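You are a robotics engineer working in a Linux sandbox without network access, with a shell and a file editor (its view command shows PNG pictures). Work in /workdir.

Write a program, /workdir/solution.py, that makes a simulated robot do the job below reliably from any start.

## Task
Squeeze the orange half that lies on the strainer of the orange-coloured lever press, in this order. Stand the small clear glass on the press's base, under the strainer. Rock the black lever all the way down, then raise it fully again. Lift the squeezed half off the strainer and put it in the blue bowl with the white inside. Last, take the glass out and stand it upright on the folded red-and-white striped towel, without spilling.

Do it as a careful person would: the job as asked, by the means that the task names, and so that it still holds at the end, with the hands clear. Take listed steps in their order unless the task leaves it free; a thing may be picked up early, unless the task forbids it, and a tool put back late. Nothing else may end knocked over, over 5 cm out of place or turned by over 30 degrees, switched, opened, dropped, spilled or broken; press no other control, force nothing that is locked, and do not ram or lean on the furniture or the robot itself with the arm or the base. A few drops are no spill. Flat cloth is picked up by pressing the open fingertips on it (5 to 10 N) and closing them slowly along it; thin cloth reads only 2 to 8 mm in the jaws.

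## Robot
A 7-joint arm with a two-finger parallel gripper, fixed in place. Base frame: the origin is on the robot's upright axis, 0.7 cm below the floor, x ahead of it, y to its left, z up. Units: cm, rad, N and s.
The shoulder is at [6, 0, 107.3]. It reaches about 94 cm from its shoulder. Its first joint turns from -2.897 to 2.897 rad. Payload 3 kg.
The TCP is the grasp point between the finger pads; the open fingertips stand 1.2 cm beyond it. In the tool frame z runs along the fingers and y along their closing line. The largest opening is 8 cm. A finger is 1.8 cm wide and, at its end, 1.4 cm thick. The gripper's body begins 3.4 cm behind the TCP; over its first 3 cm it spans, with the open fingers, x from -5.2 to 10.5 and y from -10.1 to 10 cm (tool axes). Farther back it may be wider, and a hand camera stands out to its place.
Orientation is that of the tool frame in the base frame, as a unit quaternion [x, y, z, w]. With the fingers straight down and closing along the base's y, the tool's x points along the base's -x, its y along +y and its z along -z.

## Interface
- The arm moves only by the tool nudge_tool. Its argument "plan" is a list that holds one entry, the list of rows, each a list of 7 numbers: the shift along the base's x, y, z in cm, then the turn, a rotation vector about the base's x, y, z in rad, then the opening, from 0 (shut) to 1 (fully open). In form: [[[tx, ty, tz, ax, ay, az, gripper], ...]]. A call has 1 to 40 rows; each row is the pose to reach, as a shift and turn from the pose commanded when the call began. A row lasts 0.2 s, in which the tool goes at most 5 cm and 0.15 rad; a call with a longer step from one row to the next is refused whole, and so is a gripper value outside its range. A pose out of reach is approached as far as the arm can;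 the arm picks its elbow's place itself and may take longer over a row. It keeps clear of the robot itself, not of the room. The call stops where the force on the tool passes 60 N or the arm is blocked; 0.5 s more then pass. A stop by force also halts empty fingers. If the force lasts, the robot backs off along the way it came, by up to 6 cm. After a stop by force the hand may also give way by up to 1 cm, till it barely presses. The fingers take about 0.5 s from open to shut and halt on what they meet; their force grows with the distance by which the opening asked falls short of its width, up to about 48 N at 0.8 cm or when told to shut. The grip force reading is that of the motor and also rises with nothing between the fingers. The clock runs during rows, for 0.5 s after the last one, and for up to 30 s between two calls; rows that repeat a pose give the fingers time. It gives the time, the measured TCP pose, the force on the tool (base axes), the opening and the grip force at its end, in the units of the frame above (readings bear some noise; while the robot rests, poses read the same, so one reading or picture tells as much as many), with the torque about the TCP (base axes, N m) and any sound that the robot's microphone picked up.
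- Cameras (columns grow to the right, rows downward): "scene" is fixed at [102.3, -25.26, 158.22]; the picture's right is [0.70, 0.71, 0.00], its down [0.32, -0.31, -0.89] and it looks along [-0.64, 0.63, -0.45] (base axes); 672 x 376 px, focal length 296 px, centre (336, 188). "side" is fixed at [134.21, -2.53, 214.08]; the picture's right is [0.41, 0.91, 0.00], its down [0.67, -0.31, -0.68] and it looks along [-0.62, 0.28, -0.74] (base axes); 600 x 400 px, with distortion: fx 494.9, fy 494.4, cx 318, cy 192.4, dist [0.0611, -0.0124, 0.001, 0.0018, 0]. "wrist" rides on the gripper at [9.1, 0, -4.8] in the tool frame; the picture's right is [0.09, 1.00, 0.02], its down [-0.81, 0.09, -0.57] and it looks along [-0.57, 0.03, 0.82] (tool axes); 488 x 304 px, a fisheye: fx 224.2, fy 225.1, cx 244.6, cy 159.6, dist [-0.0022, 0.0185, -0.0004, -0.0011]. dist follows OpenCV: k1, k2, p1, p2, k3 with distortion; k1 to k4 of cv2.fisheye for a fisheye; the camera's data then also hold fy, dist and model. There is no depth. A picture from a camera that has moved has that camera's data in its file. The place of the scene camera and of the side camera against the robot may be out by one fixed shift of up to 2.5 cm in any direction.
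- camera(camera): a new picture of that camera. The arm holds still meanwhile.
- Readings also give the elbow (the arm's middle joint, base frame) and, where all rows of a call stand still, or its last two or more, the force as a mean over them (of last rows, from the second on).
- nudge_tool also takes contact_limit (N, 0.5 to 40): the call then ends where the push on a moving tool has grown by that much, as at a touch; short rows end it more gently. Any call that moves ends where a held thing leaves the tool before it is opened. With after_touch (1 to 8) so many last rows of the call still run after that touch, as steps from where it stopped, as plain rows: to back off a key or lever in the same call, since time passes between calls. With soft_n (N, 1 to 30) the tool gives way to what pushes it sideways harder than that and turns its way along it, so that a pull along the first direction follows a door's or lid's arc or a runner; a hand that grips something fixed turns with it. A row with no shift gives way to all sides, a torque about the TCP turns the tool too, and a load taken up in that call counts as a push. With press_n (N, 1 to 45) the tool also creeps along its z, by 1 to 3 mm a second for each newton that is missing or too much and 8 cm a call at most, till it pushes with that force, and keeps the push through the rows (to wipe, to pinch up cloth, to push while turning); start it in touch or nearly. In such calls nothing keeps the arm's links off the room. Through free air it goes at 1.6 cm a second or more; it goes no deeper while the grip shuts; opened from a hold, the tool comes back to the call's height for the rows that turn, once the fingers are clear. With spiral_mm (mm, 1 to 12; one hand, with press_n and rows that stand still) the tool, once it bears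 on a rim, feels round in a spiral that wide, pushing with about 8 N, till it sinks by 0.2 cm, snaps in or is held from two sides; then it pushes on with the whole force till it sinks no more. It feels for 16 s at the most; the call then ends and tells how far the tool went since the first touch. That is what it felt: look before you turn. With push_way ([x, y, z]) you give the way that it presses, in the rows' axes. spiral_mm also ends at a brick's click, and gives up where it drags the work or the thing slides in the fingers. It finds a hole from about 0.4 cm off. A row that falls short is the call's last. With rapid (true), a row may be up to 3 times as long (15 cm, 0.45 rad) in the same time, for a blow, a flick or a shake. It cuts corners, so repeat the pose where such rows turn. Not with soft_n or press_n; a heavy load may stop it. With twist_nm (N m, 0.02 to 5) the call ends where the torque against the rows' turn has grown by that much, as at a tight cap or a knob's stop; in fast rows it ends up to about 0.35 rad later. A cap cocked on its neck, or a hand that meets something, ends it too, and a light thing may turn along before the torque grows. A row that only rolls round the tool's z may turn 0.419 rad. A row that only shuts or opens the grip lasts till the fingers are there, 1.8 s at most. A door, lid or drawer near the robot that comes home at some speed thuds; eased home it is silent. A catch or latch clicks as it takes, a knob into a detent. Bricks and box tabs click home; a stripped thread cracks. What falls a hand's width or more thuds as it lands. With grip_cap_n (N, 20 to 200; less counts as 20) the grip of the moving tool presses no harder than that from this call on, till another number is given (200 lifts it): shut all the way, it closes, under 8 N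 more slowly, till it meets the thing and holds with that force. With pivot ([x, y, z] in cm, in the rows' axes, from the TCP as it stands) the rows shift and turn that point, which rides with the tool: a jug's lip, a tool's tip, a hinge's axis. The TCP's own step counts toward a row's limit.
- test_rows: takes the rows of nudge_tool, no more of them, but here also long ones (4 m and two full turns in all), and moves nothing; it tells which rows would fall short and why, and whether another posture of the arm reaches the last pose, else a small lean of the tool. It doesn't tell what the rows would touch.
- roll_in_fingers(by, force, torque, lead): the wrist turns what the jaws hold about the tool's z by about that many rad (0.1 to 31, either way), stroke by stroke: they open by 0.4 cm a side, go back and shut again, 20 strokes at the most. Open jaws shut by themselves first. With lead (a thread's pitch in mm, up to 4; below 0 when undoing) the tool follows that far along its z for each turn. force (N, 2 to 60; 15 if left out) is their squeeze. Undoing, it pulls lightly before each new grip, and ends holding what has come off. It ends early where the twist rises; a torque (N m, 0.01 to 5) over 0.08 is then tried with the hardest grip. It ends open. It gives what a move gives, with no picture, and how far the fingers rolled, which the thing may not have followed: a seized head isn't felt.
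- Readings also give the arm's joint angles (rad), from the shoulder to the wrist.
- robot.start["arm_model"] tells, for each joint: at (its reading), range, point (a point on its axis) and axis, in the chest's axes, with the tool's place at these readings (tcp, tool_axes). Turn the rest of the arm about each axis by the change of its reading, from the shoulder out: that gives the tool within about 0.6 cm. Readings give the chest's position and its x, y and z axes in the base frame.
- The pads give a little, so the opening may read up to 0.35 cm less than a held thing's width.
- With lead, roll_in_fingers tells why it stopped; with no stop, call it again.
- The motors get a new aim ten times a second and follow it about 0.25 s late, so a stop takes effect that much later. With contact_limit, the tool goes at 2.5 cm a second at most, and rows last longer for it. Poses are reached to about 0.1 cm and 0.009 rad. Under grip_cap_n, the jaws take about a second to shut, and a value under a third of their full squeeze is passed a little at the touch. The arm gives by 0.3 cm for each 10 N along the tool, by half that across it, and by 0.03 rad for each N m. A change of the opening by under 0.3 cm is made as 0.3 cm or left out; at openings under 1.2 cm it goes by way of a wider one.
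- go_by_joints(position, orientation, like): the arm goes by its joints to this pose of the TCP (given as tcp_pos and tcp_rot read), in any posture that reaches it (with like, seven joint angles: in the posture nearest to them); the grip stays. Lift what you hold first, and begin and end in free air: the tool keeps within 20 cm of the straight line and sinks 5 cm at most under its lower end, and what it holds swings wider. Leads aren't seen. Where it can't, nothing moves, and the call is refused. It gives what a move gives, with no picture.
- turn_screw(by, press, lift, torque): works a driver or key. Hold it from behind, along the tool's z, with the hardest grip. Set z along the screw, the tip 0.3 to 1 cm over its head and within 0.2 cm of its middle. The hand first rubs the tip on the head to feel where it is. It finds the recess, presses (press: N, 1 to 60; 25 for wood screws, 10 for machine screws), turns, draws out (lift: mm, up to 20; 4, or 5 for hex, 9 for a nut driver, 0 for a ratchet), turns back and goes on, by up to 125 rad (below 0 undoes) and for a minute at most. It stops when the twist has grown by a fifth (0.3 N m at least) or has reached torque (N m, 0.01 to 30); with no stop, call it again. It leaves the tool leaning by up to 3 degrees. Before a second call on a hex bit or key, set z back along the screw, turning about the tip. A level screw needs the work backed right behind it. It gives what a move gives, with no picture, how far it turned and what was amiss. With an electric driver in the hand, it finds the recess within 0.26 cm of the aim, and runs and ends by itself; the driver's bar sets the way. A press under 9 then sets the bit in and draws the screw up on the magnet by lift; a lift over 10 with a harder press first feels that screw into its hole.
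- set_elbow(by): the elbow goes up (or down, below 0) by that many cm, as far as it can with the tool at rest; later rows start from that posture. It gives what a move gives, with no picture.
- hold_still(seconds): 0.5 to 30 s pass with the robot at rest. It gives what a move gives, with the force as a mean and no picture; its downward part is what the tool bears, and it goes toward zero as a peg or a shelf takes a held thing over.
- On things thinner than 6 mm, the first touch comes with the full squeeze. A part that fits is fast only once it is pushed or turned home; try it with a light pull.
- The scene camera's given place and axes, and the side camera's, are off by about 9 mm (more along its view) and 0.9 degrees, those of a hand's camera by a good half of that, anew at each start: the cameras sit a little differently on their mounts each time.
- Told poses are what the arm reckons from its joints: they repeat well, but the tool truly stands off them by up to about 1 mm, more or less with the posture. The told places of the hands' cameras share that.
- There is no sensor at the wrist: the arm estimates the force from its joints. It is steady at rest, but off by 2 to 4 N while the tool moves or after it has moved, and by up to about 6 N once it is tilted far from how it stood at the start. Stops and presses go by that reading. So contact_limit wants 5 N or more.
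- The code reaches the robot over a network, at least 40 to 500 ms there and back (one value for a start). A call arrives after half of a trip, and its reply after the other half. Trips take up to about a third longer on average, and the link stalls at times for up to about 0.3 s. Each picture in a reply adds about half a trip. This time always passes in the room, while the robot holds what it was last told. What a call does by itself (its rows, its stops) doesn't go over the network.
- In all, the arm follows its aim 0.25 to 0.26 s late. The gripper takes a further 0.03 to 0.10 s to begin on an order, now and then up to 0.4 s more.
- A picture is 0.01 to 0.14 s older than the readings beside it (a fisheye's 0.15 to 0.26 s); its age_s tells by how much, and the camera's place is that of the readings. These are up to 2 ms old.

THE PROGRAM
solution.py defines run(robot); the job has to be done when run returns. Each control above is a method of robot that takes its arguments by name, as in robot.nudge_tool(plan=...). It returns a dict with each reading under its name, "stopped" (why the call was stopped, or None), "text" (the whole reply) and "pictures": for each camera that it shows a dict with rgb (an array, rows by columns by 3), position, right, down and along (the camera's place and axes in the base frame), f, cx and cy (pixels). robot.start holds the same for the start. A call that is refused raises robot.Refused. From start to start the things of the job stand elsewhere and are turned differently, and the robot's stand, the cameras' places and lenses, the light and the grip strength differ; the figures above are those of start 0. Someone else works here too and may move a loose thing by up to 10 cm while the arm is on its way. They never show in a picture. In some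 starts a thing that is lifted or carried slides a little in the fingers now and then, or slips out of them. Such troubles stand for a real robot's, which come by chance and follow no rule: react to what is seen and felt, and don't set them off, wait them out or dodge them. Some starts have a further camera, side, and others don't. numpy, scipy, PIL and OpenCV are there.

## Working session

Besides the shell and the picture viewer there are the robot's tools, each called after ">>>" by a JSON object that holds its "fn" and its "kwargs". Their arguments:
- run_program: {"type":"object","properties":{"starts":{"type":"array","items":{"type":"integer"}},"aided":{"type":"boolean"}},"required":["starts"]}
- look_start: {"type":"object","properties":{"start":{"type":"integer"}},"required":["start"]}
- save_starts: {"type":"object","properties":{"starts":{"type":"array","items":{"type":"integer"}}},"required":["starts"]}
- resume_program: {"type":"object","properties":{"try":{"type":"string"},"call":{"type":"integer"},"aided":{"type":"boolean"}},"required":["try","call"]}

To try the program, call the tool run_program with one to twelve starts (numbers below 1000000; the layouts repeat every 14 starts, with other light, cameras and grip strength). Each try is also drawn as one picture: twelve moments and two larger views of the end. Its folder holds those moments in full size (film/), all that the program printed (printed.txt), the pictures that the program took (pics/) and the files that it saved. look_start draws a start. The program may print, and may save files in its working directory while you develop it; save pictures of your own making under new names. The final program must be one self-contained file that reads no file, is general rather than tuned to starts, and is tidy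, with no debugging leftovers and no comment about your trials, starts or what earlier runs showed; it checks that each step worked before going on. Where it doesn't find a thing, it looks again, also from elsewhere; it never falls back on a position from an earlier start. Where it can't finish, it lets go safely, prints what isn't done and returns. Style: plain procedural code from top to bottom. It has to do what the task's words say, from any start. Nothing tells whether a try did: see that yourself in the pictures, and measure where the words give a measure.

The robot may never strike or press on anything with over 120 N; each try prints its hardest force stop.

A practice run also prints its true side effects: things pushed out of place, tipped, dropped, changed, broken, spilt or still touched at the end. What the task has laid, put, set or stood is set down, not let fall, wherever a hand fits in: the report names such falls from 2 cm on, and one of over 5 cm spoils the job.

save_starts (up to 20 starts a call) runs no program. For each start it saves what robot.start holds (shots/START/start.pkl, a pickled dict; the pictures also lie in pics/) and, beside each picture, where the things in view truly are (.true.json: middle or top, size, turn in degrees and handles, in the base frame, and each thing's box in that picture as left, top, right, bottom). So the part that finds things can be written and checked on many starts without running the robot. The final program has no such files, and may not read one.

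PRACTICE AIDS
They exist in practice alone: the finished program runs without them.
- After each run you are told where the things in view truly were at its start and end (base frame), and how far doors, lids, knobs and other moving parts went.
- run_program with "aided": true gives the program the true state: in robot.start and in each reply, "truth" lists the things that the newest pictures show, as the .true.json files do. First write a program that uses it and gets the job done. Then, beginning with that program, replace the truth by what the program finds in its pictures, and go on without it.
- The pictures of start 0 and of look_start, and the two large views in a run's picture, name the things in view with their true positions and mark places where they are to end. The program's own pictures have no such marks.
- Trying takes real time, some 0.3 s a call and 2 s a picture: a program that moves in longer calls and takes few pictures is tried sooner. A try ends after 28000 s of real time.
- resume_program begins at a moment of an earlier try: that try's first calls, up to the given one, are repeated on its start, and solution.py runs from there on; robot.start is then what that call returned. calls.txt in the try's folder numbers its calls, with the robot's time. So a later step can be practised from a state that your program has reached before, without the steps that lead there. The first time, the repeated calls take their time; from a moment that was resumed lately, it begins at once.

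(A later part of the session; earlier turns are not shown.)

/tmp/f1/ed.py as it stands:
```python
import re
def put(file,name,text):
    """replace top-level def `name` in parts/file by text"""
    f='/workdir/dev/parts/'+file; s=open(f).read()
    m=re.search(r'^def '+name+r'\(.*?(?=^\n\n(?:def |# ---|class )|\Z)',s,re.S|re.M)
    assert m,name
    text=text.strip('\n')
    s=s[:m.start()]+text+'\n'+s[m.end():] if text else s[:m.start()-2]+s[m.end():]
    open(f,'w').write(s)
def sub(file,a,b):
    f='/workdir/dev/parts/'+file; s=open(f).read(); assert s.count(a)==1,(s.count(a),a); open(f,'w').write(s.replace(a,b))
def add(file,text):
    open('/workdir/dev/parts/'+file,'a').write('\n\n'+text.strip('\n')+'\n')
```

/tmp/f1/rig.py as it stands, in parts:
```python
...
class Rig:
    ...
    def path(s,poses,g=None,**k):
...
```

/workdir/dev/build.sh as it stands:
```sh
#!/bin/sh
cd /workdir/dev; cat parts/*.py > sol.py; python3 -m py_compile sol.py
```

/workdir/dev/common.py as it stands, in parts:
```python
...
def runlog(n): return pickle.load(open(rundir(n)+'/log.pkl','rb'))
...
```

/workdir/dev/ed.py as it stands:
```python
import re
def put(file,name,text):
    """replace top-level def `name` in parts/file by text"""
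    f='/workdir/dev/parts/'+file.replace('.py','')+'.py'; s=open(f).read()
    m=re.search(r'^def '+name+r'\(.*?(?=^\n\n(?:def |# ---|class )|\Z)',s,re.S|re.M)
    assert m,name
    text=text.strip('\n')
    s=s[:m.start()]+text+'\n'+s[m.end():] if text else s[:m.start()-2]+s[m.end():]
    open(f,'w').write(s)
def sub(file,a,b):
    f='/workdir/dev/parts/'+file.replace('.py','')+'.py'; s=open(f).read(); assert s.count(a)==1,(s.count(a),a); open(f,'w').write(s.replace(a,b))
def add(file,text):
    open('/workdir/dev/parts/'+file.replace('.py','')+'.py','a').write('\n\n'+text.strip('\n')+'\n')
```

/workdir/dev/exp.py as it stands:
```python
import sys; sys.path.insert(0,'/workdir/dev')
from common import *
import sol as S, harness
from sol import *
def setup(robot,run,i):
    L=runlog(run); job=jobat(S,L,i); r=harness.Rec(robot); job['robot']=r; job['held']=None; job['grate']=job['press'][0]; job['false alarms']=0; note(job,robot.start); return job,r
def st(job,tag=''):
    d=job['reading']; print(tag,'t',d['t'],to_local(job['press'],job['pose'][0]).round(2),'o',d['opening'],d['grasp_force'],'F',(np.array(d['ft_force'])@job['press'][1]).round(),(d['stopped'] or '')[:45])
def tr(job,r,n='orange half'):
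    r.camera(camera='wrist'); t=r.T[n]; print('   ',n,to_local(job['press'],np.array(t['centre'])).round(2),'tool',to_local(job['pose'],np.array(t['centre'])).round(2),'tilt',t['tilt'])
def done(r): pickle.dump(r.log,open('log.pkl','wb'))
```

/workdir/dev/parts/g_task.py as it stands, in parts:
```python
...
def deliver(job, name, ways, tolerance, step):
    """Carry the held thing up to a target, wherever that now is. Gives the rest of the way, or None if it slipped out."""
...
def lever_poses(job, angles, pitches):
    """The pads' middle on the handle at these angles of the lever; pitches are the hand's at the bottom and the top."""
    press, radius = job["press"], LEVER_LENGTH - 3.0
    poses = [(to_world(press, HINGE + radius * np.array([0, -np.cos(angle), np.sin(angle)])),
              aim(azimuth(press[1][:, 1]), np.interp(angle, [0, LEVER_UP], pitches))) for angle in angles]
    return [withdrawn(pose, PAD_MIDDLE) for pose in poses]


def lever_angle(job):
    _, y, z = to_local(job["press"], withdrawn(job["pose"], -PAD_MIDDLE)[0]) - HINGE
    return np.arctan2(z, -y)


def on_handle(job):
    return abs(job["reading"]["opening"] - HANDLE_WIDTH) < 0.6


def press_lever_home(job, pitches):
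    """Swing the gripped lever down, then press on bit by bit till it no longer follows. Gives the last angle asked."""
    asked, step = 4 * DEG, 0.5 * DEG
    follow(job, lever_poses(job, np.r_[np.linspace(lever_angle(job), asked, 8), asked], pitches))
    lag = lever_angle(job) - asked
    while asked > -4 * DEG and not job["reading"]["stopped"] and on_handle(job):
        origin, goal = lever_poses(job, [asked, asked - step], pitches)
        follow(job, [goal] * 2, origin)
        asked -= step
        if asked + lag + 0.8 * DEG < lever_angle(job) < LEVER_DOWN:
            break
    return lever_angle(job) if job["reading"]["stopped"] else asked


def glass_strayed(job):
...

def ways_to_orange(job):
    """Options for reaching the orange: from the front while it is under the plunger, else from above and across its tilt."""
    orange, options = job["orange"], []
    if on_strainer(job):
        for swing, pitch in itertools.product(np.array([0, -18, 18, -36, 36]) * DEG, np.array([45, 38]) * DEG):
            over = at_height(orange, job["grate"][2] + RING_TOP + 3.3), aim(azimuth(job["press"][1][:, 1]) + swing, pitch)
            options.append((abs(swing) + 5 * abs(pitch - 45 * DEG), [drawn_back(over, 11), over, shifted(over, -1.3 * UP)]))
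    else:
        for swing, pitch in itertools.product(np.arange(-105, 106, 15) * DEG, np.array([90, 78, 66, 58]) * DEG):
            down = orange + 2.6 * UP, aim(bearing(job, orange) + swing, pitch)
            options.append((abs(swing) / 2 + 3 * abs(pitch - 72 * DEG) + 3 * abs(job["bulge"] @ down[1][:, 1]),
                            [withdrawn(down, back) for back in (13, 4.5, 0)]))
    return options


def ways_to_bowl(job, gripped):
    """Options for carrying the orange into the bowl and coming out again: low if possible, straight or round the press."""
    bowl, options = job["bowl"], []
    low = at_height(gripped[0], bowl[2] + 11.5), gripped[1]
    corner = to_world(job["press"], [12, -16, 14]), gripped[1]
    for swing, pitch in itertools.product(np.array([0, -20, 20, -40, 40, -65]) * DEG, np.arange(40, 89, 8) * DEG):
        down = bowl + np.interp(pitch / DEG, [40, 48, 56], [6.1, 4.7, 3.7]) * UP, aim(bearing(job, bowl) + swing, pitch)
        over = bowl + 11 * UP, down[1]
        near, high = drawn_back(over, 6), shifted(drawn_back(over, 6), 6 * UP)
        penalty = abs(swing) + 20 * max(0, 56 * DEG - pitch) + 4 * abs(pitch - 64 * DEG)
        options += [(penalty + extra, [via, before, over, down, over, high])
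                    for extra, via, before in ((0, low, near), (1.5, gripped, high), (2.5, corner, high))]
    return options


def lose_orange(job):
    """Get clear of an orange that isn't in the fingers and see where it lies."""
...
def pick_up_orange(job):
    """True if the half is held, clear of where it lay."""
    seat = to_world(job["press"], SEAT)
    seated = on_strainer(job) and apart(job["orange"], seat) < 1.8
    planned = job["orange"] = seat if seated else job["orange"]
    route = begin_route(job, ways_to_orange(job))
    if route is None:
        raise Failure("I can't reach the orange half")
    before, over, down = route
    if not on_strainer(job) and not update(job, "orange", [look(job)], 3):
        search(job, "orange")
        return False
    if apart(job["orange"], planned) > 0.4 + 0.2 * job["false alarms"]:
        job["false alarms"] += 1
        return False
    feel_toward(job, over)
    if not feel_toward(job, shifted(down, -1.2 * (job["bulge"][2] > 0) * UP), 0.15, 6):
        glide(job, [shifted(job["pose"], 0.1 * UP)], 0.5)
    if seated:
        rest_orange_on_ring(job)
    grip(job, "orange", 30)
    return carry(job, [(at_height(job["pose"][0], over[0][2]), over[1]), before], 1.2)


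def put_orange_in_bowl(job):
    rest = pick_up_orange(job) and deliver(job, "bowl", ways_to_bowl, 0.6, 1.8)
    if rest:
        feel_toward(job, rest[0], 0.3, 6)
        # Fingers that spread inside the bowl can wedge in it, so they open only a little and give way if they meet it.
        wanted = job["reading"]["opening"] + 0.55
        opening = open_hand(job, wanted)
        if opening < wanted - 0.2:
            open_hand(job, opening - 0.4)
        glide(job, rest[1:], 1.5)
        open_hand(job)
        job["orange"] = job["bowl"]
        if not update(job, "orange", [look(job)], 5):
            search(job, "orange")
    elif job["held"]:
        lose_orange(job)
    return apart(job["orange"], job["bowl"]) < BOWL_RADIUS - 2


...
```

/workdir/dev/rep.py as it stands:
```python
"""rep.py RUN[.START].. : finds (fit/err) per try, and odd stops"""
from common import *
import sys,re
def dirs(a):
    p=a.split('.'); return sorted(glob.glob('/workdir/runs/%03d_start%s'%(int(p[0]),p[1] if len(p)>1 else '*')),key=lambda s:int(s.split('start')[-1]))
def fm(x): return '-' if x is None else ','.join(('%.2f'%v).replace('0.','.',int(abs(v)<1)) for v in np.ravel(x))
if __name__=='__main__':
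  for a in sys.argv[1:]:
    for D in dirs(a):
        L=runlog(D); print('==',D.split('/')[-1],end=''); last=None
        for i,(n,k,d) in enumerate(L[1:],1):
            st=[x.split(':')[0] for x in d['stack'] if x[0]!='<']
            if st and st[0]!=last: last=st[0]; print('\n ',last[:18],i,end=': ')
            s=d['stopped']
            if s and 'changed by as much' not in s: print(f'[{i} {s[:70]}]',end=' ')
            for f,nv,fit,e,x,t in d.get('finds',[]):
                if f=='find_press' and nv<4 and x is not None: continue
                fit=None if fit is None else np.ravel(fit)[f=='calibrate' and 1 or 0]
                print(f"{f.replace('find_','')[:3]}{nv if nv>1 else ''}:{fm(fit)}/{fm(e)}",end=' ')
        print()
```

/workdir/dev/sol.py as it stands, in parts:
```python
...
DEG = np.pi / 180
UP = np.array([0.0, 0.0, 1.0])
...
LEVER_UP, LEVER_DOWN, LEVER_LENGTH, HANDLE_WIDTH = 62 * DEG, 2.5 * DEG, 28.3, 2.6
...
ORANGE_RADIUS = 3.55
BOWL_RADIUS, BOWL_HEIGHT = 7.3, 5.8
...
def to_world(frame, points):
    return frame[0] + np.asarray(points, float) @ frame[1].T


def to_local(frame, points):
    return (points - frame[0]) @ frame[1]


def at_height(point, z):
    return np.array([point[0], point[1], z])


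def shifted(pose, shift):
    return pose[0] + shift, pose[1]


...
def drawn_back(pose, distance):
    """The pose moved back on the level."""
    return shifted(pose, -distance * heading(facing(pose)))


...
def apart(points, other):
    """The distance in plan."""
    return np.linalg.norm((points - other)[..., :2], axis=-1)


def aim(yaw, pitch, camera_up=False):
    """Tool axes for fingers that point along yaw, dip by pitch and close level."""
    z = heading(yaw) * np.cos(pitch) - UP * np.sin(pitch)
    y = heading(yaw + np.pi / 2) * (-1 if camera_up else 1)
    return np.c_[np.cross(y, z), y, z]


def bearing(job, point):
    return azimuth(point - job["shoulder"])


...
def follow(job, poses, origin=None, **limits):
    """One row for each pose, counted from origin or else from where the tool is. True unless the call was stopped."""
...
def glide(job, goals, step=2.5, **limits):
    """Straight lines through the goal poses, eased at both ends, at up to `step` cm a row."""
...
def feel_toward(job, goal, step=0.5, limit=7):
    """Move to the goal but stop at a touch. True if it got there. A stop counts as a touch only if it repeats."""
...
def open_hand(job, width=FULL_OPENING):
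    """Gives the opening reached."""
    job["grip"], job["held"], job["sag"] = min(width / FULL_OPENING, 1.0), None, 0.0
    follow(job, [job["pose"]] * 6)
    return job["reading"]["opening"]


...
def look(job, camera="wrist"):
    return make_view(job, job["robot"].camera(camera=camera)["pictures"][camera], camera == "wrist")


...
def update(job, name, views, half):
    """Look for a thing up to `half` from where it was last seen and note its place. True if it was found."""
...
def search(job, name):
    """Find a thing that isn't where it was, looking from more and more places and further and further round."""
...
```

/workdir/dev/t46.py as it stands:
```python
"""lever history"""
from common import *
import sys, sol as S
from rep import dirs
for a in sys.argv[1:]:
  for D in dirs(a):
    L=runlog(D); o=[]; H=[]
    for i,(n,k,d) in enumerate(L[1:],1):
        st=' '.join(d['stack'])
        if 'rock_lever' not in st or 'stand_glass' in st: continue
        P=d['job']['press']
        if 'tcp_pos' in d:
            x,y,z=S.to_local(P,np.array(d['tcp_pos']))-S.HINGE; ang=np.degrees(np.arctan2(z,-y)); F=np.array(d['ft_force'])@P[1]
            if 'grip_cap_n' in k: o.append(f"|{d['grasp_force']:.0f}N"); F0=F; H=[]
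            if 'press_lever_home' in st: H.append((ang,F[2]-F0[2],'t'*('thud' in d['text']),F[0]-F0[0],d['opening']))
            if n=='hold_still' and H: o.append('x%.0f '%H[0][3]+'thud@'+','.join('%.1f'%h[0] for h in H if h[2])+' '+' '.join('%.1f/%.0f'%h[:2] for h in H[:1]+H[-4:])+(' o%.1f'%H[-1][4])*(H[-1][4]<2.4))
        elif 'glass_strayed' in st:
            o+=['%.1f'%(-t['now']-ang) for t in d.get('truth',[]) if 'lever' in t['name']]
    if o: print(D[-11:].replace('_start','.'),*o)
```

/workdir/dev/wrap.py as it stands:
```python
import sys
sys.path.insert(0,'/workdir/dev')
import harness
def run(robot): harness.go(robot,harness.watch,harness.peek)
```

```bash
cd /workdir/dev; export OMP_NUM_THREADS=1 OPENBLAS_NUM_THREADS=1; cat > t49.py <<'EOF'
"""orange carry waypoints"""
from common import *
import sys, sol as S
from rep import dirs
from scipy.spatial.transform import Rotation as Rot
for a in sys.argv[1:]:
  for D in dirs(a):
    L=runlog(D); o=[]; lt=None
    for i,(n,k,d) in enumerate(L[1:],1):
        st=' '.join(d['stack'])
        if 'put_orange' not in st or 'rest_orange' in st: continue
        P=d['job']['press']
        if 'plan' in k and (k['plan'][0][0][6]<1 and 'lose' not in st):
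            p=S.to_local(P,np.array(d['tcp_pos'])); R=Rot.from_quat(d['tcp_rot']).as_matrix()
            o.append(('\n   G%d '%i)*('grip_cap_n' in k)+'(%.0f,%.0f,%.1f|%.0f)%.2f'%(*p,np.degrees(np.arcsin(-R[2,2])),d['opening'])+('' if not d['stopped'] else 'T' if 'changed' in d['stopped'] else '!'+d['stopped'][:4]))
        if n=='camera' and 'lose' in st:
            for t in d.get('truth',[]):
                if t['name']=='orange half' and t!=lt: o.append('LIES%s t%d'%(S.to_local(P,np.array(t['centre'])).round(1),t['tilt'])); lt=t
    print(D[-11:],*o)
EOF
python t49.py 22; python t46.py 22
```

```text
022_start37 
   G116 (0,-4,14.8|45)6.46 (-0,-4,17.2|45)6.44 (0,-11,17.2|45)6.44 (0,-11,17.1|45)0.00!TEST LIES[  0.8 -10.7   1.7] t0 
   G140 (1,-11,1.5|78)6.31 (1,-11,7.0|78)6.31 (0,-13,15.3|78)0.00!stop LIES[ -1.7 -13.5   1.7] t0 
   G162 (-2,-14,1.4|78)6.36 (-2,-14,7.0|78)6.36 (-2,-16,15.3|78)6.36 (16,-6,15.0|48)6.36 (21,-2,9.0|48)6.36 (16,-6,17.0|48)6.36 (21,-2,9.0|48)6.36 (21,-3,2.7|48)6.36 (21,-3,2.7|48)6.95 (16,-6,15.1|48)6.95
022_start44 
   G103 (-0,-4,14.9|45)6.60 (0,-4,17.1|45)6.60 (-0,-11,17.2|45)0.00!TEST LIES[ -0.  -10.1   1.7] t0 
   G127 (0,-10,1.5|66)6.56 (0,-10,6.7|66)6.56 (-1,-15,14.5|66)6.56 (-1,-15,9.5|66)6.56 (18,-9,9.0|64)6.50 (21,-4,9.0|64)6.50 (21,-4,1.7|64)6.50 (21,-4,1.7|64)7.10 (18,-9,15.0|64)7.10
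022_start47 
   G99 (0,-4,15.0|45)6.59 (0,-4,17.2|45)6.59 (-0,-11,17.2|45)6.59 (18,-5,15.7|58)0.00!TEST LIES[19.4 -4.8 -0.1] t0 
   G128 (19,-5,-0.6|78)6.55 (19,-5,5.0|78)6.55 (17,-6,13.3|78)6.55 (17,-6,9.5|78)6.55 (26,-3,9.0|64)6.55 (31,0,8.9|64)6.55 (32,0,1.8|64)6.55 (32,0,1.8|64)7.14 (26,-3,15.0|64)7.14
022_start48 
   G102 (0,-4,14.8|45)6.46 (-0,-4,17.3|45)6.46 (0,-11,17.1|45)6.46 (-0,-11,9.5|45)6.39 (16,-9,9.1|59)0.00!TEST LIES[ 12.  -15.8   0. ] t145 
   G127 (12,-16,0.6|78)6.09 (12,-17,5.0|78)6.09 (9,-16,13.3|78)6.02 (9,-16,9.5|78)5.98 (19,-8,9.0|63)5.98 (24,-4,9.0|64)5.98 (24,-3,1.6|64)5.98 (24,-3,1.7|64)6.49 (19,-8,15.0|64)6.49
022_start49 
   G100 (0,-4,14.8|45)6.45 (0,-4,17.3|45)6.45 (-0,-6,17.2|45)0.00!TEST LIES[-0.3 -9.5  1.8] t180 
   G125 (-0,-9,2.6|66)6.45 (-0,-9,6.7|66)6.45 (-2,-14,14.4|66)6.45 (-2,-14,9.5|66)6.45 (14,-22,9.0|64)6.45 (20,-21,8.9|64)6.45 (20,-21,1.8|64)6.45 (20,-21,1.8|64)6.99 (14,-22,14.9|64)6.99
022_start50 
   G106 (-1,-4,14.9|45)6.60 (-1,-4,17.2|45)6.60 (-3,-10,17.2|45)6.60 (17,-2,15.0|63)0.00!TEST LIES[21.4  3.6  0.3] t0
022_start52 
   G100 (0,-4,14.8|45)6.56 (0,-4,17.3|45)6.56 (0,-7,17.3|45)0.00!TEST LIES[ 0.8 -9.7  1.7] t180 
   G124 (0,-9,2.6|66)6.46 (0,-9,6.7|66)6.46 (2,-14,14.5|66)6.46 (2,-14,9.5|66)6.46 (25,-4,9.0|64)6.46 (26,2,9.0|64)6.46 (26,2,1.7|64)6.46 (26,2,1.7|64)7.00 (25,-4,15.0|64)7.00
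022_start53 
   G99 (0,-4,14.8|45)6.66 (0,-4,17.2|45)6.66 (-0,-11,17.2|45)6.66 (-0,-11,9.5|45)6.66 (5,-12,9.4|49)0.00!TEST LIES[  5.4 -11.1   1.8] t0 
   G122 (5,-12,1.4|78)6.58 (5,-12,7.0|78)6.58 (5,-14,15.3|78)6.58 (5,-14,9.5|78)6.58 (21,-15,9.0|64)6.58 (26,-13,9.0|64)6.34 (26,-13,1.7|64)6.34 (26,-13,1.7|64)6.94 (21,-15,15.0|64)6.94
022.37 |31N -0.2 x8 thud@2.8 4.9/12 0.5/14 0.1/13 -0.1/16 -0.3/21
022.44 |48N -0.3 x-0 thud@3.1 4.6/5 0.8/6 0.4/7 0.3/9 0.3/14
022.47 |28N -0.3 x3 thud@3.0 4.8/9 1.1/11 0.7/10 0.2/12 0.2/16
022.48 |32N -0.3 x4 thud@3.2 4.7/6 0.7/4 0.3/6 0.2/10 0.2/13
022.49 |32N -0.4 x13 thud@3.3 5.0/15 1.3/15 0.9/16 0.4/16 0.4/18
022.50 |59N -0.2 x4 thud@2.9 4.8/10 0.4/11 0.0/13 0.0/17 0.0/22
022.52 |67N -0.4 x12 thud@3.1 4.7/13 0.7/14 0.3/14 0.3/22 0.3/24
022.53 |21N -0.4 x1 thud@ 4.6/5 0.8/6 0.4/7 0.2/11 0.2/15
```

```bash
cd /workdir/dev; export OMP_NUM_THREADS=1 OPENBLAS_NUM_THREADS=1; python show.py 22.49 131 137 | cut -c1-150; python show.py 22.52 130 136 | cut -c1-150; grep -n "" ../runs/022_start49/calls.txt | sed -n '124,134p' | cut -c1-100; python - <<'EOF'
from common import *
for r in '22.49','22.52','22.48': print(r,[i for i,x in enumerate(runlog(r)) if x[0]=='refused'])
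EOF
```

```text
131 put_orang:1268>deliver:962 cam wrist  juice [0.1 0.1 4.2]t0 orange[ 20.  -21.4   8.1]t178
132 put_orang:1270>feel_towa:352 nu p [ 20.2 -21.5   1.8] yp -85 64 F [ 1 -1 -3] o 6.45 
133 put_orang:1273>open_hand:363 nu p [ 20.2 -21.5   1.8] yp -85 64 F [ 0 -1  0] o 6.99 
134 put_orang:1276>glide:345 nu p [ 14.3 -21.9  14.9] yp -86 64 F [ 3 -3 -3] o 6.99 
135 put_orang:1277>open_hand:363 nu p [ 14.3 -21.9  15. ] yp -86 64 F [ 2 -2 -1] o 7.98 
136 put_orang:1279>look:519 cam wrist  juice [0.1 0.1 4.2]t0 orange[ 19.6 -23.4   0.4]t180
137 stand_gla:1098>pick_up_g:1049 go p [  8.  -17.7  15.2] yp -86 46 F [ 1 -3  1] o 7.98 
130 put_orang:1268>deliver:962 cam wrist  juice [0.  0.  4.3]t0 orange[25.9  1.5  8.1]t179
131 put_orang:1270>feel_towa:352 nu p [26.   2.3  1.7] yp -6 64 F [ 0 -1 -2] o 6.46 
132 put_orang:1273>open_hand:363 nu p [26.   2.3  1.7] yp -6 64 F [-2  1  1] o 7.0 
133 put_orang:1276>glide:345 nu p [25.4 -3.7 15. ] yp -6 64 F [-1  2 -2] o 7.0 
134 put_orang:1277>open_hand:363 nu p [25.4 -3.7 15. ] yp -6 64 F [-1  2 -2] o 7.99 
135 put_orang:1279>look:519 cam wrist  juice [0.  0.  4.3]t0 orange[25.9  4.1  0.3]t177
136 stand_gla:1098>pick_up_g:1049 go p [19.  -9.1 11.9] yp -39 49 F [-1  1 -1] o 7.99 
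124:124 237.9 s nudge_tool
125:125 240.0 s nudge_tool
126:126 242.1 s nudge_tool
127:127 244.9 s nudge_tool
128:128 247.1 s nudge_tool
129:129 250.5 s nudge_tool
130:130 252.6 s nudge_tool
131:131 252.8 s camera
132:132 258.8 s nudge_tool
133:133 260.9 s nudge_tool
134:134 264.7 s nudge_tool
22.49 []
22.52 []
22.48 []
```

```bash
cd /workdir/dev; export OMP_NUM_THREADS=1 OPENBLAS_NUM_THREADS=1; python - <<'EOF'
from ed import *
put('g_task','ways_to_bowl','''def ways_to_bowl(job, gripped):
    """Options for carrying the orange into the bowl and coming out again: low if possible, straight or round the press."""
    bowl, options = job["bowl"], []
    low = at_height(gripped[0], bowl[2] + 11.5), gripped[1]
    corner = to_world(job["press"], [12, -16, 14]), gripped[1]
    for swing, pitch in itertools.product(np.array([0, -20, 20, -40, 40, -65]) * DEG, np.arange(40, 89, 8) * DEG):
        height = max(np.interp(pitch / DEG, [40, 48, 56], [6.1, 4.7, 3.7]), 4.4 * face_up(job))
        down, clear, over = ((bowl + z * UP, aim(bearing(job, bowl) + swing, pitch)) for z in (height, height + 2, 11))
        near, high = drawn_back(over, 6), shifted(drawn_back(over, 6), 6 * UP)
        penalty = abs(swing) + 20 * max(0, 56 * DEG - pitch) + 4 * abs(pitch - 64 * DEG)
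        options += [(penalty + extra, [via, before, over, down, clear, over, high])
                    for extra, via, before in ((0, low, near), (2.5, gripped, high), (3.5, corner, high))]
    return options
''')
sub('g_task','def ways_to_orange(','''def face_up(job):
    return job["bulge"][2] < 0


def ways_to_orange(''')
sub('g_task','''shifted(down, -1.2 * (job["bulge"][2] > 0) * UP)''','''down if face_up(job) else shifted(down, -1.2 * UP)''')
put('g_task','put_orange_in_bowl','''def lay_orange_down(job, down, clear, *way_out):
    """Fingers that spread deep in the bowl can wedge in it. There they open only as far as needed, and give way to it."""
    feel_toward(job, down, 0.3, 6)
    wanted = 2 * ORANGE_RADIUS + 0.4 if face_up(job) else job["reading"]["opening"] + 0.55
    opening = open_hand(job, wanted)
    if opening < wanted - 0.2:
        open_hand(job, opening - 0.4)
    glide(job, [clear], 0.7)
    open_hand(job)
    glide(job, list(way_out), 1.5)
    job["orange"] = job["bowl"]
    if not update(job, "orange", [look(job)], 5):
        search(job, "orange")


def put_orange_in_bowl(job):
    rest = pick_up_orange(job) and deliver(job, "bowl", ways_to_bowl, 0.6, 1.8)
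    if rest:
        lay_orange_down(job, *rest)
    elif job["held"]:
        lose_orange(job)
    return apart(job["orange"], job["bowl"]) < BOWL_RADIUS - 2
''')
put('g_task','press_lever_home','''def press_lever_home(job, pitches):
    """Swing the gripped lever down, then press on bit by bit till it no longer follows. Gives the last angle asked."""
    asked, step = 4 * DEG, 0.5 * DEG
    follow(job, lever_poses(job, np.r_[np.linspace(lever_angle(job), asked, 8), asked], pitches))
    lag = lever_angle(job) - asked
    while asked > -4 * DEG and not job["reading"]["stopped"] and on_handle(job):
        before = lever_angle(job)
        origin, goal = lever_poses(job, [asked, asked - step], pitches)
        follow(job, [goal] * 2, origin)
        asked -= step
        if max(asked + lag + 1.6 * step, before - 0.5 * step) < lever_angle(job) < LEVER_DOWN:
            break
    return lever_angle(job) if job["reading"]["stopped"] else asked
''')
EOF
./build.sh; cat > ../solution.py <<'EOF'
import sys; sys.path.insert(0,'/workdir/dev')
from exp import *
def run(robot):
    job,r=setup(robot,'22.49',131); job.update(grip=0.0,held='orange',sag=0.0)
    ax=job['pose'][1]; b=job['bowl']; down,clear,over=((b+z*UP,ax) for z in (4.4,6.4,11))
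    oh=S.open_hand
    def f(job,*a):
        x=oh(job,*a); st(job,'open'); tr(job,r); return x
    S.open_hand=f
    S.lay_orange_down(job,down,clear,over,shifted(drawn_back(over,6),6*UP)); tr(job,r); tr(job,r,'cereal bowl'); print(job['orange'] is job['bowl'])
EOF
```

```text
(no output)
```

>>> {"fn": "resume_program", "kwargs": {"try": "022_start49", "call": 130, "aided": true}}

```text
start 49: the program ran to its end; ended at 268 s after 10 calls; force stops 0; side effects: none; picture: runs/023_start49/film.png
truly, at the start (base frame, cm): juice glass middle [46.8, 9.5, 94.7], turned 1.0 degrees; citrus press stand top [75.4, -9.2, 92.5], turned -76.0 degrees; citrus press lever middle [76.5, -8.9, 123.3], turned to -62.0 degrees (shut -62.0, open 0.0); orange half middle [75.7, -9.1, 107.5], turned 14.0 degrees; cereal bowl middle [59.4, -33.9, 93.5], turned 101.0 degrees; folded tea towel middle [77.7, 23.1, 91.4], turned 31.0 degrees
truly, at the end (base frame, cm): juice glass middle [75.6, -9.0, 96.7], turned 32.0 degrees; citrus press stand top [75.4, -9.1, 92.5], turned -76.0 degrees; citrus press lever middle [76.5, -8.9, 123.3], turned to -62.0 degrees (shut -62.0, open 0.0); orange half middle [59.2, -33.4, 92.9], turned 168.0 degrees; cereal bowl middle [59.4, -33.9, 93.5], turned 101.0 degrees; folded tea towel middle [77.7, 23.1, 91.4], turned 31.0 degrees; citrus press middle [69.9, -10.5, 101.9], turned -76.0 degrees; flatware drawer middle [67.1, -4.4, 73.3], slid to 0.0 (shut 0.0, open 44.0)
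truly, parts that move: citrus press lever turns from -62 (shut) to 0 (open) degrees: -62 at the start, -62 to 0 on the way, -62 at the end; flatware drawer slides from 0 (shut) to 440 (open) mm: 0 at the start, 0 to 0 on the way, 0 at the end; dishwasher start button slides from 0 (shut) to 3 (open) mm: -0 at the start, -0 to -0 on the way, -0 at the end
open t 260.0 [ 20.26 -21.49   2.47] o 7.45 0.1 F [ 1. -1. -1.] 
    orange half [ 20.03 -21.52   0.35] tool [ 1.14 -0.01  1.8 ] tilt 179
open t 263.8 [ 20.19 -21.38   4.38] o 7.95 0.1 F [ 1. -3.  0.] 
    orange half [ 20.03 -21.52   0.35] tool [ 1.93 -0.13  3.54] tilt 180
    orange half [ 20.03 -21.52   0.35] tool [ 1.2  -0.13 15.74] tilt 180
    cereal bowl [ 20.56 -21.44   0.95] tool [ 0.45 -0.09 15.43] tilt 0
True
```

```bash
cd /workdir/dev; cp wrap.py ../solution.py
```

```text
(no output)
```

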